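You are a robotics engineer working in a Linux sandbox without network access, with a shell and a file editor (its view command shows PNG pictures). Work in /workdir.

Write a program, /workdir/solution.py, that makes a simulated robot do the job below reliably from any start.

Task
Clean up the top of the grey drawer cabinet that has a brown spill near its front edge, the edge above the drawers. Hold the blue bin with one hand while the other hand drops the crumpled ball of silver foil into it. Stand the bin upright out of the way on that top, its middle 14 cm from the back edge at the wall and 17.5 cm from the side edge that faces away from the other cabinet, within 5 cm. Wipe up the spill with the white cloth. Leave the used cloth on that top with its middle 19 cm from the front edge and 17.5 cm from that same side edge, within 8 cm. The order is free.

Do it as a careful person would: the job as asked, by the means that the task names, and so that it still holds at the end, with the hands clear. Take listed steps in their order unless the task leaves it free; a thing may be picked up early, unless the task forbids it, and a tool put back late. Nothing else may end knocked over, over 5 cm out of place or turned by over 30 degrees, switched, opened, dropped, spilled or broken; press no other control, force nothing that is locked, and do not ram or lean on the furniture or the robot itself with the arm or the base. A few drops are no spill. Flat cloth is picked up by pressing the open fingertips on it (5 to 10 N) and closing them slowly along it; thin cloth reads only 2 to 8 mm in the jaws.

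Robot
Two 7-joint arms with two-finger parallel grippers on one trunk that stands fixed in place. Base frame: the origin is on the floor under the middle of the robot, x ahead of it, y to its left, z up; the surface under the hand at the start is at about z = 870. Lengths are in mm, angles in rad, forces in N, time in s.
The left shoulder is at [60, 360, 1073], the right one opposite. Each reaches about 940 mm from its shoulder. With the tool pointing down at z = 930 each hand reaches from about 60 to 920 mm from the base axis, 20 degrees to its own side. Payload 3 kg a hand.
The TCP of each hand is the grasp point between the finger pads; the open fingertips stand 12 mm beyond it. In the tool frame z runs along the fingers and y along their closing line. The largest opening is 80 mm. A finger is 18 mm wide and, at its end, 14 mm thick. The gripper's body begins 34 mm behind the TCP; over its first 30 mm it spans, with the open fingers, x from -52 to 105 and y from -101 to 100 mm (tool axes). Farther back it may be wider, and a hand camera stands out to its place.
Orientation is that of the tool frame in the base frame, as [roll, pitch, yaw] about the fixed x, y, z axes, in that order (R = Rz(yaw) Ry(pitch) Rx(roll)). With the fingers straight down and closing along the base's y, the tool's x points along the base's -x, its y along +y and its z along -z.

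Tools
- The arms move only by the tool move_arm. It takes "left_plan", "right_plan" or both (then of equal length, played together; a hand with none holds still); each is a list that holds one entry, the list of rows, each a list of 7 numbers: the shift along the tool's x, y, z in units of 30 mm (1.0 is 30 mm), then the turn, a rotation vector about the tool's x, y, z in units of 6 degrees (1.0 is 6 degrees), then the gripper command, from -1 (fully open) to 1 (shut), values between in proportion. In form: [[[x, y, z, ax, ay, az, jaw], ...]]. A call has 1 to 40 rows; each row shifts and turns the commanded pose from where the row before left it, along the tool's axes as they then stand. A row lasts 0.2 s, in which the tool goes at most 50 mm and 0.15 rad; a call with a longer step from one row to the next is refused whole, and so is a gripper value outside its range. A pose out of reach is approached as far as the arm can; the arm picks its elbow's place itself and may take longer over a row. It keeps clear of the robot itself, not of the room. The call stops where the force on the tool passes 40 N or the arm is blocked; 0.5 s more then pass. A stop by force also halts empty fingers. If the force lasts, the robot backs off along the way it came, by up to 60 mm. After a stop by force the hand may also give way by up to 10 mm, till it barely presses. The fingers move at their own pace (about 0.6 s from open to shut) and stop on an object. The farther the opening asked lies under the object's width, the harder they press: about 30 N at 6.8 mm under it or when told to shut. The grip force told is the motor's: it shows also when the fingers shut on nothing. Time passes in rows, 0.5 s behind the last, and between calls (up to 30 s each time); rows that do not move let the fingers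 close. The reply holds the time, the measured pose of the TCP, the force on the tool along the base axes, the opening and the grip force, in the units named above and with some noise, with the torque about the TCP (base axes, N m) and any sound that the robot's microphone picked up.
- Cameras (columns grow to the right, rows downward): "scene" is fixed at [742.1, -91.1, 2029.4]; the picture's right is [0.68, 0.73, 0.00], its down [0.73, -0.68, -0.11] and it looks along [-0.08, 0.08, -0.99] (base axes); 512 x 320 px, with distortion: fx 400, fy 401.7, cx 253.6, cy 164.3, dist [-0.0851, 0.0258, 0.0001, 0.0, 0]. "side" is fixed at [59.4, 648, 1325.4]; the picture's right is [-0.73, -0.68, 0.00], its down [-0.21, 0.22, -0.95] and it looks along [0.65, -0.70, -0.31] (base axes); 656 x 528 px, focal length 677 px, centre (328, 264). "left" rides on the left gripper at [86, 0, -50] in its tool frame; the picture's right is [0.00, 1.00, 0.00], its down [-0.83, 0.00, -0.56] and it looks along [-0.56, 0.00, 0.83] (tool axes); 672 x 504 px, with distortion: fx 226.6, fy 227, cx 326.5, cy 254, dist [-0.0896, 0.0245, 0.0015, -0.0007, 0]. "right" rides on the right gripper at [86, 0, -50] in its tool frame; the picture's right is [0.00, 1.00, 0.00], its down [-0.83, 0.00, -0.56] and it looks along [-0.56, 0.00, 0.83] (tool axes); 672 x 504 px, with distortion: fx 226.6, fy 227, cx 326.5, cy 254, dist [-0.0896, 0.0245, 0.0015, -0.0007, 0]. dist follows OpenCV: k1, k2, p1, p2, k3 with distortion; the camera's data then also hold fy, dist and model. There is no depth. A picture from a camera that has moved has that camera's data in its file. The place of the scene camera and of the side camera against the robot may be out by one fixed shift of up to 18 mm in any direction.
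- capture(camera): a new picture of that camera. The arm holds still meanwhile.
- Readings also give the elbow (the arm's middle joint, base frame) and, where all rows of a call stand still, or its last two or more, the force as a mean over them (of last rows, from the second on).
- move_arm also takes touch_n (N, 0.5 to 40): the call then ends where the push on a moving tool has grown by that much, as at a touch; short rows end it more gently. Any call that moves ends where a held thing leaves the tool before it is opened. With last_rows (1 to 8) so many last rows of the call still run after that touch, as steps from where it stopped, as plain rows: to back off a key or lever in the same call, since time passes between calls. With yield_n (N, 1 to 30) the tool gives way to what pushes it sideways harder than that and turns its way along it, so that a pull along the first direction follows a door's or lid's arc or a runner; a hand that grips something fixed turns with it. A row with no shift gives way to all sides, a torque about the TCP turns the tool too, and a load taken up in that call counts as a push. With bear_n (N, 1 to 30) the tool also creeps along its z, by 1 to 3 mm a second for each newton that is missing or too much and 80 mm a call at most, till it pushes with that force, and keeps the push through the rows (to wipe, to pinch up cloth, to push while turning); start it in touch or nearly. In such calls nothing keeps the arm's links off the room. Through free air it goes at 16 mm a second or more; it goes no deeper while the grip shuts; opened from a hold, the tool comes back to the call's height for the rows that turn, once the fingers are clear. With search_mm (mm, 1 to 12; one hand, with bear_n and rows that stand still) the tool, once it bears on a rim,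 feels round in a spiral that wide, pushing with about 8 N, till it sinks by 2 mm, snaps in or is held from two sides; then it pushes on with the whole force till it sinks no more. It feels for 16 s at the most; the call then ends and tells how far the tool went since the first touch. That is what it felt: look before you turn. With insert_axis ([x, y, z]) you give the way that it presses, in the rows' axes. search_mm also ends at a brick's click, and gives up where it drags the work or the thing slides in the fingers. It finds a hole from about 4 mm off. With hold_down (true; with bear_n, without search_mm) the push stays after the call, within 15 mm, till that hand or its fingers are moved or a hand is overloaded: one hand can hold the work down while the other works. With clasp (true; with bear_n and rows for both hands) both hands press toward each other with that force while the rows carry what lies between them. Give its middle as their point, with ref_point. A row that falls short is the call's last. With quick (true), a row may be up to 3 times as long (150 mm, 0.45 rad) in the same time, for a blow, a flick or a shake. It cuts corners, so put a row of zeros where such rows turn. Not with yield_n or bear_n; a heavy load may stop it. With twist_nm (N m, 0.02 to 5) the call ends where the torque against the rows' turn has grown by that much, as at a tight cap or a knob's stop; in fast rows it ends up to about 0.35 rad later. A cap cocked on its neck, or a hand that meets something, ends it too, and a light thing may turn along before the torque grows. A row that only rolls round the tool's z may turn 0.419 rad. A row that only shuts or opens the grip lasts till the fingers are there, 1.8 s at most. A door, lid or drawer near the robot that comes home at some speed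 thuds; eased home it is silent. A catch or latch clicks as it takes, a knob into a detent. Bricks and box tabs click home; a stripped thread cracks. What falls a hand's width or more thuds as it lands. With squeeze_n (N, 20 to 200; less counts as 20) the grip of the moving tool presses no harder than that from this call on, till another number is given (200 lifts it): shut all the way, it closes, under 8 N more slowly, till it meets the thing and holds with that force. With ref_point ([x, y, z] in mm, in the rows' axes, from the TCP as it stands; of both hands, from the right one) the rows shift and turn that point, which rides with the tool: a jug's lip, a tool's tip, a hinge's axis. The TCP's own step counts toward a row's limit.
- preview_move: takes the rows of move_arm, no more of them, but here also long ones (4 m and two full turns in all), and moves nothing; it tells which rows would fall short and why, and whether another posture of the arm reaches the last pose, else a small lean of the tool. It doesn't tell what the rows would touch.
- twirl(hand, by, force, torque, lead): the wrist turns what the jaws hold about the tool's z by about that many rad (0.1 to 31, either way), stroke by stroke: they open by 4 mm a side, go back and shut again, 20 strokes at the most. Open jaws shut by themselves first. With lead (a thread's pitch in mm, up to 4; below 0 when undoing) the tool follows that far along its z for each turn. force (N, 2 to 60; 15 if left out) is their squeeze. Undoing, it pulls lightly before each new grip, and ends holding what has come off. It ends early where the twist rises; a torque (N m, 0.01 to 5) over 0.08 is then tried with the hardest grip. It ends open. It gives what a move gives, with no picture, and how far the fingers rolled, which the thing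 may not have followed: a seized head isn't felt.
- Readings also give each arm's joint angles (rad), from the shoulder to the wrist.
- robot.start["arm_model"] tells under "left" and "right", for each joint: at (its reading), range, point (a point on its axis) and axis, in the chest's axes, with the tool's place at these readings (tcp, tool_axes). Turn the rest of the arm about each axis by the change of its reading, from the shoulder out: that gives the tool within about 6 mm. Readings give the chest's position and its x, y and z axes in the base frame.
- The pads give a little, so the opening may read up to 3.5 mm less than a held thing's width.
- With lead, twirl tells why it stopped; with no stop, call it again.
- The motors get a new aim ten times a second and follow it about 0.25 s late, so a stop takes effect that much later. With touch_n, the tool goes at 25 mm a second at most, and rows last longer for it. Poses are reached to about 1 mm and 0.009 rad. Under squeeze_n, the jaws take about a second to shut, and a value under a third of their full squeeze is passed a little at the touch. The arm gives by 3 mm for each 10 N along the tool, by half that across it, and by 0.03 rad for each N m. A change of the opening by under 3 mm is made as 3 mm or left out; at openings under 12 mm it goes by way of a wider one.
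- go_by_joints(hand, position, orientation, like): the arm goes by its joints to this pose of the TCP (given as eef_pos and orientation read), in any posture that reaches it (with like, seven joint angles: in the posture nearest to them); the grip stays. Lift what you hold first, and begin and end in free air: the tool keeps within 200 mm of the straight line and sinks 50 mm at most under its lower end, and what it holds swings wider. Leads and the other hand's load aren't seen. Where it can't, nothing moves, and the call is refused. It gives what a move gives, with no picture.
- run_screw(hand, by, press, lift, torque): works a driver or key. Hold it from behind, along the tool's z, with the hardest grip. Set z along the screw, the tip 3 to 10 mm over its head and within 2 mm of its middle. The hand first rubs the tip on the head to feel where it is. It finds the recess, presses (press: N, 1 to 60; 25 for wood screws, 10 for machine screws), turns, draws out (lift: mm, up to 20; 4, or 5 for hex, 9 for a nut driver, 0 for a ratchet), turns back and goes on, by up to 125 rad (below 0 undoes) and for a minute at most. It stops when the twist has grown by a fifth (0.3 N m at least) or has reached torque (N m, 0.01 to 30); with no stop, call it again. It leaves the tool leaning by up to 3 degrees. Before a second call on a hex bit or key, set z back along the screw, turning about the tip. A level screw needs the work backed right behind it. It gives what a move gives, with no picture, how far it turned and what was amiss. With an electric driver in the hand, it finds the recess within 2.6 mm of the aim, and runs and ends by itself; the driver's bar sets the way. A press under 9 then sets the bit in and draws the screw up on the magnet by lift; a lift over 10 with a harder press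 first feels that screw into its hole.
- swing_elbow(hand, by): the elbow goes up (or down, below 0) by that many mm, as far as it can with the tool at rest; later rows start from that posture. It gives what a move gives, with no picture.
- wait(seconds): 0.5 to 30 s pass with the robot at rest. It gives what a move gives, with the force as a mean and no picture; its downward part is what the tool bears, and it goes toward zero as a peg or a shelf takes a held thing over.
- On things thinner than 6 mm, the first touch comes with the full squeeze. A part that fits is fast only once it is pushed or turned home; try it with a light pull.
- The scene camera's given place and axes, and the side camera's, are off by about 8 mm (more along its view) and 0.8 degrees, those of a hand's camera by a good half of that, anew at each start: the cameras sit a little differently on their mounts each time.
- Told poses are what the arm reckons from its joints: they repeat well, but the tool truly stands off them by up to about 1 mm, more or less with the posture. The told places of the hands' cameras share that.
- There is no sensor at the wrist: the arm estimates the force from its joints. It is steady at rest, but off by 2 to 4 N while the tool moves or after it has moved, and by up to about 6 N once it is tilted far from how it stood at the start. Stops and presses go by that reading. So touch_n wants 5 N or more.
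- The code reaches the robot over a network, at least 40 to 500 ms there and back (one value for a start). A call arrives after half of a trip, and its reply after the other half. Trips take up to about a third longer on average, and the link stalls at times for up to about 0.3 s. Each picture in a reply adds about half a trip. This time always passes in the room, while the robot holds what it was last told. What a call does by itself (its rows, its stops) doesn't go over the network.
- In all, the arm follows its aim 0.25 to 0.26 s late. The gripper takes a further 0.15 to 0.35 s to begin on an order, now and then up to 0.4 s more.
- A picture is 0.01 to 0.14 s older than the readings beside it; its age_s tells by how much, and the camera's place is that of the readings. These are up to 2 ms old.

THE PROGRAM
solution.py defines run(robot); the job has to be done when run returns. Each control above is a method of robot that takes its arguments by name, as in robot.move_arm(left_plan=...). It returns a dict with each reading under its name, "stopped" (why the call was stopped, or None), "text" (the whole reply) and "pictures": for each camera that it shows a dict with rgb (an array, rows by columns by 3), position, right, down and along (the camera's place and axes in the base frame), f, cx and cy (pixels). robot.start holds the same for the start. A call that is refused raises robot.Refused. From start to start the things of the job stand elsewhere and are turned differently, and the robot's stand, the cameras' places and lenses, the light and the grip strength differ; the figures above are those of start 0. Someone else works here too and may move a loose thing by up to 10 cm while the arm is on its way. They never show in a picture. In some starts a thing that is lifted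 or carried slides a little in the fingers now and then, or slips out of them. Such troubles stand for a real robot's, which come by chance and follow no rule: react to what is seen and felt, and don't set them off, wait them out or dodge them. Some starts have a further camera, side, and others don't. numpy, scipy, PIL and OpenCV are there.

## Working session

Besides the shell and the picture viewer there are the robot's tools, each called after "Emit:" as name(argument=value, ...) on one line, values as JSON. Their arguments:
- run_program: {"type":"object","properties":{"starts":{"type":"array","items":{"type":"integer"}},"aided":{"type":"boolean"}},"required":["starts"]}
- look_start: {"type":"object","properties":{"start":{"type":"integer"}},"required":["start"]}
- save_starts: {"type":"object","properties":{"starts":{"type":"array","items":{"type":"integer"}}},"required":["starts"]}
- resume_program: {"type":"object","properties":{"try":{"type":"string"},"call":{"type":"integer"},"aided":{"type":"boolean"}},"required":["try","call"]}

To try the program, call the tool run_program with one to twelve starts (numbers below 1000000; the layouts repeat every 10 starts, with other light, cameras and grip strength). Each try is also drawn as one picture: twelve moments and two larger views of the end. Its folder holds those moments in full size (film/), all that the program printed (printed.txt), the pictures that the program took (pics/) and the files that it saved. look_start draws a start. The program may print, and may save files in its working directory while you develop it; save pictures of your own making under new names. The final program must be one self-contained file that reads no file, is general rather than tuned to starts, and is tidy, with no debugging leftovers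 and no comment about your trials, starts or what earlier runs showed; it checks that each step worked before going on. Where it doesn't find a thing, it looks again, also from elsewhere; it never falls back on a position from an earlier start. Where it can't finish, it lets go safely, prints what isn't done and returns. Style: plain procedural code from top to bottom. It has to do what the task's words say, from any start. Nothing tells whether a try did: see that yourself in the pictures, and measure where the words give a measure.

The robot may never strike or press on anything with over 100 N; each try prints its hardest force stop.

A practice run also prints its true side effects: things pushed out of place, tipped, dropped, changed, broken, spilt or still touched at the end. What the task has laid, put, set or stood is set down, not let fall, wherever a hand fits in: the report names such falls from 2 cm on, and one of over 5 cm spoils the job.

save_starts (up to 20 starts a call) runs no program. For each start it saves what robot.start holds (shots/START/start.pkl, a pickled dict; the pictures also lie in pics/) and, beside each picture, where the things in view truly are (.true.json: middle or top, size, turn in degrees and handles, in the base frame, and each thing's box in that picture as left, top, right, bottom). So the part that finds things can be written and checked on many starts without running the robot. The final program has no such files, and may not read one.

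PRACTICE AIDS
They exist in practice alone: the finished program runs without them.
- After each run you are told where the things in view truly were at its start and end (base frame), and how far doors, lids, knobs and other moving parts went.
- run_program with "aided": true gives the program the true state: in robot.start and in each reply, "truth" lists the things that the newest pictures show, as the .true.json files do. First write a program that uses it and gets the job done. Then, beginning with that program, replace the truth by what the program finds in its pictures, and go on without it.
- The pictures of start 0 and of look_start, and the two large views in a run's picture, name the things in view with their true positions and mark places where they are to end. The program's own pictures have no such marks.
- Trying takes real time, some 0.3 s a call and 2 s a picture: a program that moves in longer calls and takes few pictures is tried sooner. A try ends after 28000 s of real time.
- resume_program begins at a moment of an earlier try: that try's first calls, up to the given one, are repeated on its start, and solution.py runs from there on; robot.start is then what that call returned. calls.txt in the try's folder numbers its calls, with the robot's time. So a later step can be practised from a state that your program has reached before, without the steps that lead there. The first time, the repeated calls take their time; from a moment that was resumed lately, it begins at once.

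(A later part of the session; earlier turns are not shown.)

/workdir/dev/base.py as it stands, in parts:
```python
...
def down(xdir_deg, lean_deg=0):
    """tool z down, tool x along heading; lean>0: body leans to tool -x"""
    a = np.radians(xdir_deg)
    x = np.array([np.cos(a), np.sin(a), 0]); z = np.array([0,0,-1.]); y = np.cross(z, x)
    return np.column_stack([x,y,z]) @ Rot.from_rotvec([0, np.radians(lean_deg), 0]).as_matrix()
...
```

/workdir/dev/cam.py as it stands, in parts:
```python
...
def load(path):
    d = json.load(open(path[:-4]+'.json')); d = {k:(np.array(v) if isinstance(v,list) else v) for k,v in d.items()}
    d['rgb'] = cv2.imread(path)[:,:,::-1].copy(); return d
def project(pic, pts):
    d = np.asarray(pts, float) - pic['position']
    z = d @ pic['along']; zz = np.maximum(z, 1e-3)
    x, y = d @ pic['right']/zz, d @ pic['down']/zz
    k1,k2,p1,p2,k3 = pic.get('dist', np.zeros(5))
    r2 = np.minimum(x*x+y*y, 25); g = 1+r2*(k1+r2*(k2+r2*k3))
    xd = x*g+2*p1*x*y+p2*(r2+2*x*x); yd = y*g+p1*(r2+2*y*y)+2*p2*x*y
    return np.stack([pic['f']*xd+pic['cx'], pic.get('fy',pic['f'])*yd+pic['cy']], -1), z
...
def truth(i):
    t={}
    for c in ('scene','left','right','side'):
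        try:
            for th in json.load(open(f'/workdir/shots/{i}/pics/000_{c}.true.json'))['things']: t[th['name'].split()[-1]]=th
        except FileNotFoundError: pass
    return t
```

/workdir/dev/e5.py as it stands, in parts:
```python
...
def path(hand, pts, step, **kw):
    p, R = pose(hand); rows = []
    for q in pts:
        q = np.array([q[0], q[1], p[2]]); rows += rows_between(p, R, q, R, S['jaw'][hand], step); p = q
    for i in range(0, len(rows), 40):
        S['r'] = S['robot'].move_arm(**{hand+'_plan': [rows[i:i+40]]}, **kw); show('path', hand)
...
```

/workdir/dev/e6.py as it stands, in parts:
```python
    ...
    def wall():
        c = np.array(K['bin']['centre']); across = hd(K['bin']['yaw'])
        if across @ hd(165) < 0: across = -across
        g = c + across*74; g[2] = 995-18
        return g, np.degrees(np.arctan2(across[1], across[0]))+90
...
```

```bash
cd /workdir; for s in 20 21 22 23 24 25 26 27 28 29; do echo "== $s"; grep -E 'CHANGED (survey |foil160|foil60|foil25|bin200|bin70|held|survey2|cloth|foilheld (bin|cloth))|left the tool|blocked|40 N' runs/008_start$s/printed.txt | sed -e 's/ F=.*w=/ w=/; s/ q=.*stop=/ /' | cut -c1-200; done; echo; sed -e 's/ T=.*w=/ w=/; s/ q=.*stop=/ /' runs/008_start20/printed.txt | cut -c1-150 | head -24
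```

```text
== 20
CHANGED bin200 bin [661.0, -19.0, 932.0] -138.0 -> [765.0, 33.0, 933.0] 178.0 0
CHANGED bin200 wad [504.0, -68.0, 1000.0] 17.0 -> [756.0, 262.0, 996.0] -110.0 15
CHANGED bin200 cloth [823.0, 156.0, 871.0] None -> [857.0, 163.0, 877.0] None None
CHANGED held bin [765.0, 33.0, 933.0] 178.0 -> [619.0, -40.0, 959.0] -175.0 2
== 21
CHANGED bin200 wad [378.0, -45.0, 1000.0] -119.0 -> [754.0, 195.0, 997.0] -134.0 16
CHANGED held bin [610.0, -140.0, 932.0] 111.0 -> [619.0, -114.0, 962.0] -175.0 2
== 22
CHANGED bin200 wad [470.0, -47.0, 999.0] -140.0 -> [790.0, 229.0, 997.0] 180.0 15
move: t=33.5 right p=[ 612.8  -18.5 1007.7] o=[-180.     0.2 -135.1] w=0.0 g=22.3 stopped in row 4 (right hand): the held thing left the tool; the commanded pose is now the measured one
CHANGED held bin [665.0, -70.0, 932.0] -45.0 -> [651.0, -95.0, 933.0] -36.0 0
== 23
CHANGED bin200 wad [583.0, 294.0, 1000.0] 36.0 -> [756.0, 335.0, 998.0] -4.0 16
CHANGED held bin [629.0, 35.0, 932.0] -45.0 -> [619.0, 29.0, 962.0] 5.0 2
== 24
CHANGED bin200 wad [443.0, 28.0, 1000.0] -25.0 -> [720.0, 293.0, 996.0] -74.0 13
CHANGED held bin [584.0, -29.0, 932.0] 145.0 -> [584.0, -8.0, 961.0] -176.0 1
move: t=56.3 right p=[ 615.1  -46.  1007.7] o=[ 180.    -0.1 -115.9] w=0.0 g=27.8 stopped in row 8 (right hand): the held thing left the tool; the commanded pose is now the measured one
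== 25
CHANGED bin200 wad [570.0, 35.0, 999.0] 133.0 -> [826.0, 264.0, 995.0] 87.0 16
CHANGED bin70 bin [678.0, -69.0, 932.0] 140.0 -> [610.0, -15.0, 933.0] 141.0 0
CHANGED held bin [610.0, -15.0, 933.0] 141.0 -> [689.0, -40.0, 961.0] -175.0 2
== 26
CHANGED bin200 wad [474.0, 131.0, 998.0] 58.0 -> [790.0, 297.0, 995.0] 1.0 16
CHANGED held bin [632.0, -48.0, 932.0] -27.0 -> [654.0, -6.0, 961.0] 5.0 1
== 27
CHANGED bin200 wad [469.0, 40.0, 999.0] -171.0 -> [826.0, 266.0, 996.0] 159.0 15
CHANGED held bin [646.0, -52.0, 932.0] 125.0 -> [691.0, -40.0, 960.0] -175.0 2
== 28
CHANGED bin200 wad [382.0, 45.0, 999.0] -109.0 -> [755.0, 264.0, 997.0] -153.0 17
CHANGED held bin [606.0, -53.0, 932.0] -133.0 -> [619.0, -40.0, 961.0] -175.0 1
== 29
CHANGED bin200 wad [470.0, 48.0, 999.0] -67.0 -> [756.0, 263.0, 995.0] -107.0 15
CHANGED held bin [629.0, -35.0, 932.0] -45.0 -> [618.0, -43.0, 962.0] 4.0 1

move: t=2.1 right p=[ 602.7 -115.1 1250.8] o=[-179.8   -0.1 -135.1] F=[-0.2 -1.2  0.6] w=80.0 g=0.0 None
move: t=4.3 left p=[ 663.1  214.1 1250. ] o=[-179.8   -0.3  134.7] F=[-1.7  1.7 -0.1] w=80.0 g=0.0 None
move: t=8.3 right p=[ 487.8 -260.3 1249. ] o=[-179.9    0.  -134.7] F=[ 0.3 -0.2  0.5] w=80.0 g=0.1 None
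move: t=11.6 left p=[ 504.   -68.8 1042. ] o=[-179.7    0.2 -137.5] F=[-0.4  0.7  0.4] w=80.0 g=0.1 None
move: t=13.7 left p=[503.6 -68.2 943.7] o=[-179.6    0.1 -137.7] F=[-1.1  2.3 -0.4] w=80.0 g=0.0 None
move: t=15.4 left p=[502.3 -67.4 908.5] o=[-179.6    0.1 -137.8] F=[-0.2  0.4  0.1] w=80.0 g=0.0 None
move: t=17.5 left p=[502.9 -68.4 886.5] o=[-179.6    0.1 -137.8] F=[-1.6  1.7  1.4] w=80.0 g=0.0 None
grip: t=20.9 left p=[502.9 -68.4 886.6] o=[-179.6    0.1 -137.8] F=[-1.6  1.7  1.4] w=38.5 g=17.2 None
move: t=23.1 left p=[ 504.1  -68.5 1003.1] o=[-179.7    0.1 -137.7] F=[-1.1  1.7 -0.3] w=38.5 g=17.6 None
CHANGED foilheld wad [503.0, -68.0, 883.0] 17.0 -> [504.0, -68.0, 1000.0] 17.0 15
move: t=28.0 left p=[755.7 262.9 999.6] o=[179.9  -0.2  95.2] F=[-1.2 -0.1  0. ] w=38.4 g=17.2 None
move: t=31.2 right p=[ 661.1  -19.3 1198.7] o=[179.8   0.1 -48.2] F=[ 1.  -2.   0.1] w=80.0 g=0.1 None
CHANGED bin200 bin [661.0, -19.0, 932.0] -138.0 -> [765.0, 33.0, 933.0] 178.0 0
CHANGED bin200 wad [504.0, -68.0, 1000.0] 17.0 -> [756.0, 262.0, 996.0] -110.0 15
CHANGED bin200 cloth [823.0, 156.0, 871.0] None -> [857.0, 163.0, 877.0] None None
move: t=34.4 right p=[ 691.6   34.7 1046.8] o=[-179.7    0.3  -91.9] F=[ 0.  -1.2  0.7] w=80.0 g=0.1 None
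move: t=36.0 right p=[ 690.6   35.8 1016.7] o=[179.8   0.  -91.9] F=[ 0.2 -2.3  0.3] w=80.0 g=0.0 None
move: t=38.4 right p=[691.1  35.4 977.4] o=[179.9   0.  -91.9] F=[ 1.8 -1.9  0.4] w=80.0 g=0.0 None
grip: t=40.3 right p=[691.5  35.5 978.4] o=[-179.4    0.1  -91.9] F=[ 0.5 -2.6  1.4] w=3.0 g=44.4 None
move: t=41.9 right p=[ 690.8   35.8 1006.6] o=[179.7  -0.1 -91.9] F=[ 1.5 -1.6 -4.1] w=3.0 g=44.2 None
move: t=45.3 right p=[ 547.   -46.9 1006.4] o=[-180.    0.  -85.] F=[ 1.1 -0.8 -2.8] w=3.0 g=44.0 None
CHANGED held bin [765.0, 33.0, 933.0] 178.0 -> [619.0, -40.0, 959.0] -175.0 2
move: t=48.5 left p=[ 609.9  141.1 1084.8] o=[-180.    24.8   95.3] F=[ 1.1  1.1 -0.2] w=38.4 g=16.8 None
move: t=50.9 left p=[ 619.5   30.6 1046.1] o=[179.9  25.2  95.2] F=[-1.1  0.8  0.7] w=38.4 g=17.3 None
```

```bash
cd /workdir; cat > dev/p_head.py <<'EOF'
"""Clean up the cabinet top: foil into the held bin, bin to the back, spill wiped, cloth laid down.

The right hand handles the bin, the left hand the foil and the cloth. Places on the top are (u, v) in mm
from its middle: u runs toward the other cabinet, v from the drawers toward the wall.
"""
import cv2
import numpy as np
from scipy.optimize import minimize
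from scipy.spatial.transform import Rotation

UP = np.array([0.0, 0.0, 1.0])
TOP_Z = 870.0
TOP_HALF = np.array([300.0, 290.0])
BIN_HALF = np.array([117.5, 75.0])
BIN_HEIGHT = 125.0
BIN_FRONT_HEIGHT = 65.0
FOIL_Z = TOP_Z + 14.0
EOF
cat > dev/p_see.py <<'EOF'


# ---------------------------------------------------------------- pictures

def heading(degrees):
    return np.array([np.cos(np.radians(degrees)), np.sin(np.radians(degrees)), 0.0])


def heading_of(vector):
    return np.degrees(np.arctan2(vector[1], vector[0]))


def on_top(top, uv, height=0.0):
    """Base-frame points of places on the top."""
    uv = np.asarray(uv, float)
    return top["middle"] + uv[..., :1] * heading(top["yaw"]) + uv[..., 1:] * heading(top["yaw"] - 90) + height * UP


def top_uv(top, point):
    offset = np.asarray(point) - top["middle"]
    return np.stack([offset @ heading(top["yaw"]), offset @ heading(top["yaw"] - 90)], -1)


def project(view, points):
    """Pixels of base-frame points; what lies behind the camera lands far outside the picture."""
    rays = np.asarray(points, float) - view["position"]
    depth = np.maximum(rays @ view["along"], 1e-3)
    x, y = rays @ view["right"] / depth, rays @ view["down"] / depth
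    shrink = np.minimum(1.0, 2.5 / np.maximum(np.hypot(x, y), 1e-9))
    x, y = x * shrink, y * shrink
    k1, k2, p1, p2, k3 = view.get("dist", np.zeros(5))
    r2 = x * x + y * y
    radial = 1 + r2 * (k1 + r2 * (k2 + r2 * k3))
    column = view["f"] * (x * radial + 2 * p1 * x * y + p2 * (r2 + 2 * x * x)) + view["cx"]
    row = view.get("fy", view["f"]) * (y * radial + p1 * (r2 + 2 * y * y) + 2 * p2 * x * y) + view["cy"]
    return np.stack([column, row], -1)


def back_project(view, pixel, z):
    """The point at height z that a pixel shows."""
    matrix = np.array([[view["f"], 0, view["cx"]], [0, view.get("fy", view["f"]), view["cy"]], [0, 0, 1.0]])
    x, y = cv2.undistortPoints(np.array([[pixel]], float), matrix, np.array(view.get("dist", np.zeros(5)), float))[0, 0]
    ray = view["along"] + x * view["right"] + y * view["down"]
    return view["position"] + ray * (z - view["position"][2]) / ray[2]


def blur(image, sigma):
    return cv2.GaussianBlur(image.astype(np.float32), (0, 0), sigma)


def disc(radius):
    return cv2.getStructuringElement(cv2.MORPH_ELLIPSE, (2 * int(radius) + 1,) * 2)


def grow(mask, radius):
    return cv2.dilate(mask.astype(np.uint8), disc(radius)) > 0


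def largest_blob(mask):
    """The largest connected part of a mask, with its holes filled."""
    outlines = cv2.findContours(mask.astype(np.uint8), cv2.RETR_EXTERNAL, cv2.CHAIN_APPROX_SIMPLE)[0]
    blob = np.zeros(mask.shape, np.uint8)
    if outlines:
        cv2.drawContours(blob, [max(outlines, key=cv2.contourArea)], -1, 1, -1)
    return blob > 0


def make_view(picture):
    """A hand camera's picture with log brightness, log blue/red, the bin's pixels and those not hidden by the open hand."""
    view = dict(picture)
    colour = np.log(blur(picture["rgb"], 0.7) + 6)
    view["light"] = colour.mean(2)
    view["blue"] = colour[..., 2] - colour[..., 0]
    free = np.ones(view["light"].shape, np.uint8)
    for side in (-1, 1):
        finger = np.array([[0.62, 0.22], [0.31, 0.22], [0.31, 0.62], [0.0, 0.62], [0.0, 0.68], [1.6, 0.68], [1.6, 1.3],
                           [1.6, 0.68], [1.08, 0.68]]) * [side, 1]
        finger = finger[[0, 1, 2, 8]] * view["f"] + [view["cx"], view["cy"]]
        cv2.fillPoly(free, [np.round(finger).astype(np.int32)], 0)
    free[int(view["cy"] + 0.62 * view["f"]):] = 0
    view["free"] = free > 0
    core = largest_blob(view["blue"] > 0.35)
    level = np.median(view["blue"][core]) - 0.3 if core.any() else np.inf
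    view["bin"] = largest_blob(cv2.morphologyEx((view["blue"] > level).astype(np.uint8), cv2.MORPH_CLOSE, disc(1)))
    return view


def sample(view, images, points):
    """The values that images of this view have at base-frame points (a grid), 0 outside the picture."""
    pixels = project(view, points).astype(np.float32)
    return [cv2.remap(image.astype(np.float32), pixels[..., 0], pixels[..., 1], cv2.INTER_LINEAR) for image in images]


def grid(half, step):
    """A square grid of (u, v) places: columns run along u, rows along v."""
    ticks = np.arange(-half, half + step / 2, step)
    return np.stack(np.meshgrid(ticks, ticks), -1)


def inside_top(uv, margin):
    return (np.abs(uv) < TOP_HALF - margin).all(-1)


# ---------------------------------------------------------------- finding the bin

def bin_points(bin_pose, local):
    """Base-frame points of points in the bin's axes: x toward its low front, z up from its floor."""
    x, y, yaw = bin_pose
    return np.array([x, y, TOP_Z]) + np.asarray(local, float) @ np.array([heading(yaw), heading(yaw + 90), UP])


def bin_faces():
    """Outlines of the floor and the four walls, subdivided so that they bend with the lens."""
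    a, b = BIN_HALF
    foot = np.array([[a, b, 0], [-a, b, 0], [-a, -b, 0], [a, -b, 0]])
    faces = [foot]
    for k, height in enumerate([BIN_HEIGHT, BIN_HEIGHT, BIN_HEIGHT, BIN_FRONT_HEIGHT]):
        p, q = foot[k], foot[(k + 1) % 4]
        faces.append(np.array([p, q, q + height * UP, p + height * UP]))
    return np.array([np.vstack([np.linspace(f[k], f[(k + 1) % 4], 8, endpoint=False) for k in range(4)]) for f in faces])


def bin_outline(view, bin_pose, faces):
    mask = np.zeros(view["bin"].shape, np.uint8)
    for face in project(view, bin_points(bin_pose, faces)):
        cv2.fillPoly(mask, [np.round(face * 16).astype(np.int32)], 1, shift=4)
    return mask


def find_bin(views, guess=None):
    """(x, y, heading of the front) of the upright bin whose outline matches the blue in the views, or None."""
    views = [v for v in views if (v["bin"] & v["free"]).sum() > 2500]
    if not views:
        return None
    faces = bin_faces()
    masks = [((v["bin"] & v["free"]).astype(np.uint8), v["free"].astype(np.uint8)) for v in views]

    def mismatch(bin_pose):
        total = 0.0
        for view, (blue, free) in zip(views, masks):
            outline = bin_outline(view, bin_pose, faces) & free
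            total += cv2.countNonZero(outline ^ blue) / cv2.countNonZero(outline | blue)
        return total / len(views)

    def refine(start, reach, calls):
        simplex = np.vstack([start, start + np.diag([reach, reach, reach / 2])])
        return minimize(mismatch, start, method="Nelder-Mead",
                        options={"initial_simplex": simplex, "maxfev": calls, "xatol": 0.3, "fatol": 1e-4})

    best = None if guess is None else refine(np.array(guess, float), 8, 120)
    if best is None or best.fun > 0.08:
        middle = np.mean([back_project(v, np.argwhere(v["bin"]).mean(0)[::-1], TOP_Z + 80)[:2] for v in views], 0)
        fits = [refine(np.array([*middle, yaw]), 30, 50) for yaw in range(0, 360, 45)]
        fits = [refine(fit.x, 8, 120) for fit in sorted(fits, key=lambda fit: fit.fun)[:4]]
        best = min(fits + ([best] if best else []), key=lambda fit: fit.fun)
    find_bin.last = best.fun
    return best.x if best.fun < 0.16 else None


# ---------------------------------------------------------------- finding the top

def edge_maps(views, frame, uv):
    """How clearly the views show, on the top's plane, an edge across u and an edge across v."""
    step = uv[0, 1, 0] - uv[0, 0, 0]
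    across_u, across_v = np.zeros((2, *uv.shape[:2]), np.float32)
    for view in views:
        light, blue, seen = sample(view, [view["light"], view["blue"], view["seen"]], on_top(frame, uv))
        seen = cv2.erode((seen > 0.99).astype(np.uint8), disc(3))
        slopes = []
        for dx, dy in ((1, 0), (0, 1)):
            parts = [cv2.blur(cv2.Sobel(blur(image, 2.5 / step), cv2.CV_32F, dx, dy), (1 + int(30 / step) * dy, 1 + int(30 / step) * dx))
                     for image in (light, blue)]
            slopes.append(np.hypot(parts[0], 2 * parts[1]) / (8 * step))
        for total, own, other in ((across_u, *slopes), (across_v, *slopes[::-1])):
            total += seen * np.maximum(own - other, 0) / (own + 0.015)
    return across_u, across_v


def fit_rectangle(views, frame, slack, step):
    """The best place within slack of the frame's middle for the top's outline, and its score."""
    uv = grid(TOP_HALF.max() + slack + 4 * step, step)
    across_u, across_v = edge_maps(views, frame, uv)
    nu, nv = np.round(TOP_HALF / step).astype(int)
    sides = cv2.blur(across_u, (1, 2 * nv + 1))
    ends = cv2.blur(across_v, (2 * nu + 1, 1))
    score = np.roll(sides, nu, 1) + np.roll(sides, -nu, 1) + np.roll(ends, nv, 0) + np.roll(ends, -nv, 0)
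    score[np.abs(uv).max(-1) > slack] = 0
    peak = np.unravel_index(np.argmax(score), score.shape)
    return score[peak] / (4 * len(views)), {"middle": on_top(frame, uv[peak]), "yaw": frame["yaw"]}


def refine_top(views, top):
    for turns, slack, step in ((np.arange(-3, 3.1, 1), 30, 2.5), (np.arange(-0.75, 0.8, 0.25), 10, 2.0)):
        score, top = max((fit_rectangle(views, {**top, "yaw": top["yaw"] + turn}, slack, step) for turn in turns),
                         key=lambda fit: fit[0])
    refine_top.last = score
    return top if score > 0.15 else None


def find_top(views, bin_pose):
    """The top that the bin stands on, turned so that the spill lies near its front edge, or None."""
    middle = bin_points(bin_pose, [0, 0, 0])
    fits = [fit_rectangle(views, {"middle": middle, "yaw": yaw}, 280, 5.0) for yaw in np.arange(0, 90, 2.0)]
    top = max(fits, key=lambda fit: fit[0])[1]
    spill = find_spill(views, top)
    if spill is None:
        return None
    yaw = min(top["yaw"] + 90 * np.arange(4), key=lambda yaw: top_uv({**top, "yaw": yaw}, spill.mean(0))[1])
    return refine_top(views, {**top, "yaw": yaw})


# ---------------------------------------------------------------- finding the spill, the foil and the cloth

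def brown_map(views, top, uv):
    """How much browner than the steel each place looks, as a mean over the views that see it."""
    total, count = np.zeros((2, *uv.shape[:2]), np.float32)
    for view in views:
        blue, seen = sample(view, [view["blue"], view["seen"]], on_top(top, uv))
        seen = (seen > 0.99) & inside_top(uv, 10)
        if seen.any():
            total += seen * (np.median(blue[seen]) - blue)
            count += seen
    return total / np.maximum(count, 1)


def find_spill(views, top):
    """Base-frame points that the spill covers, or None."""
    uv = grid(300, 2.0)
    brown = (brown_map(views, top, uv) > 0.35) & inside_top(uv, 20)
    blob = largest_blob(cv2.morphologyEx(brown.astype(np.uint8), cv2.MORPH_CLOSE, disc(6)))
    return on_top(top, uv[blob]) if blob.sum() > 200 else None


def find_foil(views, top, allowed, in_bin=False):
    """The middle of the ball of glittering facets among the allowed places, or None."""
    uv = grid(340, 1.0)
    total, count = np.zeros((2, *uv.shape[:2]), np.float32)
    for view in views:
        usable = view["free"] if in_bin else view["seen"]
        light, blue, seen = sample(view, [view["light"], view["blue"], usable], on_top(top, uv, FOIL_Z - TOP_Z))
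        seen = cv2.erode((seen > 0.99).astype(np.uint8), disc(3)) > 0
        detail = blur(light, 1.2) - blur(light, 3.5)
        gx, gy = cv2.Sobel(detail, cv2.CV_32F, 1, 0) / 8, cv2.Sobel(detail, cv2.CV_32F, 0, 1) / 8
        xx, yy, xy = blur(gx * gx, 3.5), blur(gy * gy, 3.5), blur(gx * gy, 3.5)
        rough = np.sqrt(np.maximum((xx + yy) / 2 - np.hypot((xx - yy) / 2, xy), 0))
        rough = np.clip(rough / 0.015, 0, 1) ** 2 * seen
        if not in_bin and seen.any():
            rough[grow(blue < np.median(blue[seen & inside_top(uv, 0)]) - 0.6, 6) & inside_top(uv, 10)] = 0
        weight = blur(seen, 10)
        total += weight * (blur(rough, 10) - 0.5 * blur(rough, 30))
        count += weight
    score = total / np.maximum(count, 0.8) * allowed(on_top(top, uv))
    peak = np.unravel_index(np.argmax(score), score.shape)
    find_foil.last = score[peak]; find_foil.second = score[np.linalg.norm(uv - uv[peak], axis=-1) > 50].max()
    return on_top(top, uv[peak], FOIL_Z - TOP_Z) if score[peak] > 0.15 else None
EOF
python3 - <<'EOF'
s=open('/workdir/dev/p_see.py').read()
s=s.replace('''        finger = np.array([[0.62, 0.22], [0.31, 0.22], [0.31, 0.62], [0.0, 0.62], [0.0, 0.68], [1.6, 0.68], [1.6, 1.3],
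                           [1.6, 0.68], [1.08, 0.68]]) * [side, 1]
        finger = finger[[0, 1, 2, 8]] * view["f"] + [view["cx"], view["cy"]]
''','''        finger = np.array([[0.62, 0.22], [0.31, 0.22], [0.31, 0.68], [1.08, 0.68]]) * [side, 1]
        finger = finger * view["f"] + [view["cx"], view["cy"]]
''').replace('free[int(view["cy"] + 0.62 * view["f"]):] = 0','free[int(view["cy"] + 0.66 * view["f"]):] = 0')
s=s.replace('''disc(1)))
    return view''','''disc(1)))
    view["seen"] = view["free"] & ~grow(view["bin"], 3)
    return view''')
open('/workdir/dev/p_see.py','w').write(s)
EOF
cat > dev/t1.py <<'EOF'
import sys,time,glob; sys.path.insert(0,'dev')
from cam import truth
import pickle
exec(open('dev/p_head.py').read()+open('dev/p_see.py').read())
np.set_printoptions(precision=0, suppress=True)
def yawerr(a,b): return (a-(b-90)+180)%360-180
for i in range(int(sys.argv[1]),int(sys.argv[2])):
    st=pickle.load(open(f'shots/{i}/start.pkl','rb')); t=truth(i); t0=time.time()
    views=[make_view(st['pictures'][c]) for c in ('left','right')]
    b=find_bin(views); t1=time.time()
    s=f"{i} bin {b[:2]-t['bin']['centre'][:2]} {yawerr(b[2],t['bin']['yaw']):.0f} {find_bin.last:.2f}" if b is not None else f'{i} nobin {find_bin.last}'
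    top=find_top(views,b); t2=time.time()
    T={'middle':np.array(t['worktop']['top']),'yaw':45}
    if top:
        f=find_foil(views,top,lambda p:inside_top(top_uv(top,p),0))
        s+=f" top {top_uv(T,top['middle'])} {top['yaw']:.1f} {refine_top.last:.2f} spill {top_uv(top,find_spill(views,top).mean(0))} foil {None if f is None else (f-t['wad']['centre'])[:2]} {find_foil.last:.2f} {find_foil.second:.2f}"
    print(s, f't {t1-t0:.1f} {t2-t1:.1f} {time.time()-t2:.1f}')
EOF
python3 dev/t1.py 0 40
```

```text
Traceback (most recent call last):
  File "/workdir/dev/t1.py", line 12, in <module>
    top=find_top(views,b); t2=time.time()
  File "<string>", line 219, in find_top
  File "<string>", line 125, in bin_points
TypeError: cannot unpack non-iterable NoneType object
```

```bash
cd /workdir; ls; ls dev; cat dev/p_head.py; cat dev/p_see.py
```

```text
dev
pics
runs
shots
solution.py
start0
view
base.py
cam.py
e1.py
e2.py
e3.py
e4.py
e5.py
e6.py
mont.py
p_head.py
p_see.py
r1.py
r2.py
t1.py
"""Clean up the cabinet top: foil into the held bin, bin to the back, spill wiped, cloth laid down.

The right hand handles the bin, the left hand the foil and the cloth. Places on the top are (u, v) in mm
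from its middle: u runs toward the other cabinet, v from the drawers toward the wall.
"""
import cv2
import numpy as np
from scipy.optimize import minimize
from scipy.spatial.transform import Rotation

UP = np.array([0.0, 0.0, 1.0])
TOP_Z = 870.0
TOP_HALF = np.array([300.0, 290.0])
BIN_HALF = np.array([117.5, 75.0])
BIN_HEIGHT = 125.0
BIN_FRONT_HEIGHT = 65.0
FOIL_Z = TOP_Z + 14.0


# ---------------------------------------------------------------- pictures

def heading(degrees):
    return np.array([np.cos(np.radians(degrees)), np.sin(np.radians(degrees)), 0.0])


def heading_of(vector):
    return np.degrees(np.arctan2(vector[1], vector[0]))


def on_top(top, uv, height=0.0):
    """Base-frame points of places on the top."""
    uv = np.asarray(uv, float)
    return top["middle"] + uv[..., :1] * heading(top["yaw"]) + uv[..., 1:] * heading(top["yaw"] - 90) + height * UP


def top_uv(top, point):
    offset = np.asarray(point) - top["middle"]
    return np.stack([offset @ heading(top["yaw"]), offset @ heading(top["yaw"] - 90)], -1)


def project(view, points):
    """Pixels of base-frame points; what lies behind the camera lands far outside the picture."""
    rays = np.asarray(points, float) - view["position"]
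    depth = np.maximum(rays @ view["along"], 1e-3)
    x, y = rays @ view["right"] / depth, rays @ view["down"] / depth
    shrink = np.minimum(1.0, 2.5 / np.maximum(np.hypot(x, y), 1e-9))
    x, y = x * shrink, y * shrink
    k1, k2, p1, p2, k3 = view.get("dist", np.zeros(5))
    r2 = x * x + y * y
    radial = 1 + r2 * (k1 + r2 * (k2 + r2 * k3))
    column = view["f"] * (x * radial + 2 * p1 * x * y + p2 * (r2 + 2 * x * x)) + view["cx"]
    row = view.get("fy", view["f"]) * (y * radial + p1 * (r2 + 2 * y * y) + 2 * p2 * x * y) + view["cy"]
    return np.stack([column, row], -1)


def back_project(view, pixel, z):
    """The point at height z that a pixel shows."""
    matrix = np.array([[view["f"], 0, view["cx"]], [0, view.get("fy", view["f"]), view["cy"]], [0, 0, 1.0]])
    x, y = cv2.undistortPoints(np.array([[pixel]], float), matrix, np.array(view.get("dist", np.zeros(5)), float))[0, 0]
    ray = view["along"] + x * view["right"] + y * view["down"]
    return view["position"] + ray * (z - view["position"][2]) / ray[2]


def blur(image, sigma):
    return cv2.GaussianBlur(image.astype(np.float32), (0, 0), sigma)


def disc(radius):
    return cv2.getStructuringElement(cv2.MORPH_ELLIPSE, (2 * int(radius) + 1,) * 2)


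def grow(mask, radius):
    return cv2.dilate(mask.astype(np.uint8), disc(radius)) > 0


def largest_blob(mask):
    """The largest connected part of a mask, with its holes filled."""
    outlines = cv2.findContours(mask.astype(np.uint8), cv2.RETR_EXTERNAL, cv2.CHAIN_APPROX_SIMPLE)[0]
    blob = np.zeros(mask.shape, np.uint8)
    if outlines:
        cv2.drawContours(blob, [max(outlines, key=cv2.contourArea)], -1, 1, -1)
    return blob > 0


def make_view(picture):
    """A hand camera's picture with log brightness, log blue/red, the bin's pixels and those not hidden by the open hand."""
    view = dict(picture)
    colour = np.log(blur(picture["rgb"], 0.7) + 6)
    view["light"] = colour.mean(2)
    view["blue"] = colour[..., 2] - colour[..., 0]
    free = np.ones(view["light"].shape, np.uint8)
    for side in (-1, 1):
        finger = np.array([[0.62, 0.22], [0.31, 0.22], [0.31, 0.68], [1.08, 0.68]]) * [side, 1]
        finger = finger * view["f"] + [view["cx"], view["cy"]]
        cv2.fillPoly(free, [np.round(finger).astype(np.int32)], 0)
    free[int(view["cy"] + 0.66 * view["f"]):] = 0
    view["free"] = free > 0
    core = largest_blob(view["blue"] > 0.35)
    level = np.median(view["blue"][core]) - 0.3 if core.any() else np.inf
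    view["bin"] = largest_blob(cv2.morphologyEx((view["blue"] > level).astype(np.uint8), cv2.MORPH_CLOSE, disc(1)))
    view["seen"] = view["free"] & ~grow(view["bin"], 3)
    return view


def sample(view, images, points):
    """The values that images of this view have at base-frame points (a grid), 0 outside the picture."""
    pixels = project(view, points).astype(np.float32)
    return [cv2.remap(image.astype(np.float32), pixels[..., 0], pixels[..., 1], cv2.INTER_LINEAR) for image in images]


def grid(half, step):
    """A square grid of (u, v) places: columns run along u, rows along v."""
    ticks = np.arange(-half, half + step / 2, step)
    return np.stack(np.meshgrid(ticks, ticks), -1)


def inside_top(uv, margin):
    return (np.abs(uv) < TOP_HALF - margin).all(-1)


# ---------------------------------------------------------------- finding the bin

def bin_points(bin_pose, local):
    """Base-frame points of points in the bin's axes: x toward its low front, z up from its floor."""
    x, y, yaw = bin_pose
    return np.array([x, y, TOP_Z]) + np.asarray(local, float) @ np.array([heading(yaw), heading(yaw + 90), UP])


def bin_faces():
    """Outlines of the floor and the four walls, subdivided so that they bend with the lens."""
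    a, b = BIN_HALF
    foot = np.array([[a, b, 0], [-a, b, 0], [-a, -b, 0], [a, -b, 0]])
    faces = [foot]
    for k, height in enumerate([BIN_HEIGHT, BIN_HEIGHT, BIN_HEIGHT, BIN_FRONT_HEIGHT]):
        p, q = foot[k], foot[(k + 1) % 4]
        faces.append(np.array([p, q, q + height * UP, p + height * UP]))
    return np.array([np.vstack([np.linspace(f[k], f[(k + 1) % 4], 8, endpoint=False) for k in range(4)]) for f in faces])


def bin_outline(view, bin_pose, faces):
    mask = np.zeros(view["bin"].shape, np.uint8)
    for face in project(view, bin_points(bin_pose, faces)):
        cv2.fillPoly(mask, [np.round(face * 16).astype(np.int32)], 1, shift=4)
    return mask


def find_bin(views, guess=None):
    """(x, y, heading of the front) of the upright bin whose outline matches the blue in the views, or None."""
    views = [v for v in views if (v["bin"] & v["free"]).sum() > 2500]
    if not views:
        return None
    faces = bin_faces()
    masks = [((v["bin"] & v["free"]).astype(np.uint8), v["free"].astype(np.uint8)) for v in views]

    def mismatch(bin_pose):
        total = 0.0
        for view, (blue, free) in zip(views, masks):
            outline = bin_outline(view, bin_pose, faces) & free
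            total += cv2.countNonZero(outline ^ blue) / cv2.countNonZero(outline | blue)
        return total / len(views)

    def refine(start, reach, calls):
        simplex = np.vstack([start, start + np.diag([reach, reach, reach / 2])])
        return minimize(mismatch, start, method="Nelder-Mead",
                        options={"initial_simplex": simplex, "maxfev": calls, "xatol": 0.3, "fatol": 1e-4})

    best = None if guess is None else refine(np.array(guess, float), 8, 120)
    if best is None or best.fun > 0.08:
        middle = np.mean([back_project(v, np.argwhere(v["bin"]).mean(0)[::-1], TOP_Z + 80)[:2] for v in views], 0)
        fits = [refine(np.array([*middle, yaw]), 30, 50) for yaw in range(0, 360, 45)]
        fits = [refine(fit.x, 8, 120) for fit in sorted(fits, key=lambda fit: fit.fun)[:4]]
        best = min(fits + ([best] if best else []), key=lambda fit: fit.fun)
    find_bin.last = best.fun
    return best.x if best.fun < 0.16 else None


# ---------------------------------------------------------------- finding the top

def edge_maps(views, frame, uv):
    """How clearly the views show, on the top's plane, an edge across u and an edge across v."""
    step = uv[0, 1, 0] - uv[0, 0, 0]
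    across_u, across_v = np.zeros((2, *uv.shape[:2]), np.float32)
    for view in views:
        light, blue, seen = sample(view, [view["light"], view["blue"], view["seen"]], on_top(frame, uv))
        seen = cv2.erode((seen > 0.99).astype(np.uint8), disc(3))
        slopes = []
        for dx, dy in ((1, 0), (0, 1)):
            parts = [cv2.blur(cv2.Sobel(blur(image, 2.5 / step), cv2.CV_32F, dx, dy), (1 + int(30 / step) * dy, 1 + int(30 / step) * dx))
                     for image in (light, blue)]
            slopes.append(np.hypot(parts[0], 2 * parts[1]) / (8 * step))
        for total, own, other in ((across_u, *slopes), (across_v, *slopes[::-1])):
            total += seen * np.maximum(own - other, 0) / (own + 0.015)
    return across_u, across_v


def fit_rectangle(views, frame, slack, step):
    """The best place within slack of the frame's middle for the top's outline, and its score."""
    uv = grid(TOP_HALF.max() + slack + 4 * step, step)
    across_u, across_v = edge_maps(views, frame, uv)
    nu, nv = np.round(TOP_HALF / step).astype(int)
    sides = cv2.blur(across_u, (1, 2 * nv + 1))
    ends = cv2.blur(across_v, (2 * nu + 1, 1))
    score = np.roll(sides, nu, 1) + np.roll(sides, -nu, 1) + np.roll(ends, nv, 0) + np.roll(ends, -nv, 0)
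    score[np.abs(uv).max(-1) > slack] = 0
    peak = np.unravel_index(np.argmax(score), score.shape)
    return score[peak] / (4 * len(views)), {"middle": on_top(frame, uv[peak]), "yaw": frame["yaw"]}


def refine_top(views, top):
    for turns, slack, step in ((np.arange(-3, 3.1, 1), 30, 2.5), (np.arange(-0.75, 0.8, 0.25), 10, 2.0)):
        score, top = max((fit_rectangle(views, {**top, "yaw": top["yaw"] + turn}, slack, step) for turn in turns),
                         key=lambda fit: fit[0])
    refine_top.last = score
    return top if score > 0.15 else None


def find_top(views, bin_pose):
    """The top that the bin stands on, turned so that the spill lies near its front edge, or None."""
    middle = bin_points(bin_pose, [0, 0, 0])
    fits = [fit_rectangle(views, {"middle": middle, "yaw": yaw}, 280, 5.0) for yaw in np.arange(0, 90, 2.0)]
    top = max(fits, key=lambda fit: fit[0])[1]
    spill = find_spill(views, top)
    if spill is None:
        return None
    yaw = min(top["yaw"] + 90 * np.arange(4), key=lambda yaw: top_uv({**top, "yaw": yaw}, spill.mean(0))[1])
    return refine_top(views, {**top, "yaw": yaw})


# ---------------------------------------------------------------- finding the spill, the foil and the cloth

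def brown_map(views, top, uv):
    """How much browner than the steel each place looks, as a mean over the views that see it."""
    total, count = np.zeros((2, *uv.shape[:2]), np.float32)
    for view in views:
        blue, seen = sample(view, [view["blue"], view["seen"]], on_top(top, uv))
        seen = (seen > 0.99) & inside_top(uv, 10)
        if seen.any():
            total += seen * (np.median(blue[seen]) - blue)
            count += seen
    return total / np.maximum(count, 1)


def find_spill(views, top):
    """Base-frame points that the spill covers, or None."""
    uv = grid(300, 2.0)
    brown = (brown_map(views, top, uv) > 0.35) & inside_top(uv, 20)
    blob = largest_blob(cv2.morphologyEx(brown.astype(np.uint8), cv2.MORPH_CLOSE, disc(6)))
    return on_top(top, uv[blob]) if blob.sum() > 200 else None


def find_foil(views, top, allowed, in_bin=False):
    """The middle of the ball of glittering facets among the allowed places, or None."""
    uv = grid(340, 1.0)
    total, count = np.zeros((2, *uv.shape[:2]), np.float32)
    for view in views:
        usable = view["free"] if in_bin else view["seen"]
        light, blue, seen = sample(view, [view["light"], view["blue"], usable], on_top(top, uv, FOIL_Z - TOP_Z))
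        seen = cv2.erode((seen > 0.99).astype(np.uint8), disc(3)) > 0
        detail = blur(light, 1.2) - blur(light, 3.5)
        gx, gy = cv2.Sobel(detail, cv2.CV_32F, 1, 0) / 8, cv2.Sobel(detail, cv2.CV_32F, 0, 1) / 8
        xx, yy, xy = blur(gx * gx, 3.5), blur(gy * gy, 3.5), blur(gx * gy, 3.5)
        rough = np.sqrt(np.maximum((xx + yy) / 2 - np.hypot((xx - yy) / 2, xy), 0))
        rough = np.clip(rough / 0.015, 0, 1) ** 2 * seen
        if not in_bin and seen.any():
            rough[grow(blue < np.median(blue[seen & inside_top(uv, 0)]) - 0.6, 6) & inside_top(uv, 10)] = 0
        weight = blur(seen, 10)
        total += weight * (blur(rough, 10) - 0.5 * blur(rough, 30))
        count += weight
    score = total / np.maximum(count, 0.8) * allowed(on_top(top, uv))
    peak = np.unravel_index(np.argmax(score), score.shape)
    find_foil.last = score[peak]; find_foil.second = score[np.linalg.norm(uv - uv[peak], axis=-1) > 50].max()
    return on_top(top, uv[peak], FOIL_Z - TOP_Z) if score[peak] > 0.15 else None
```

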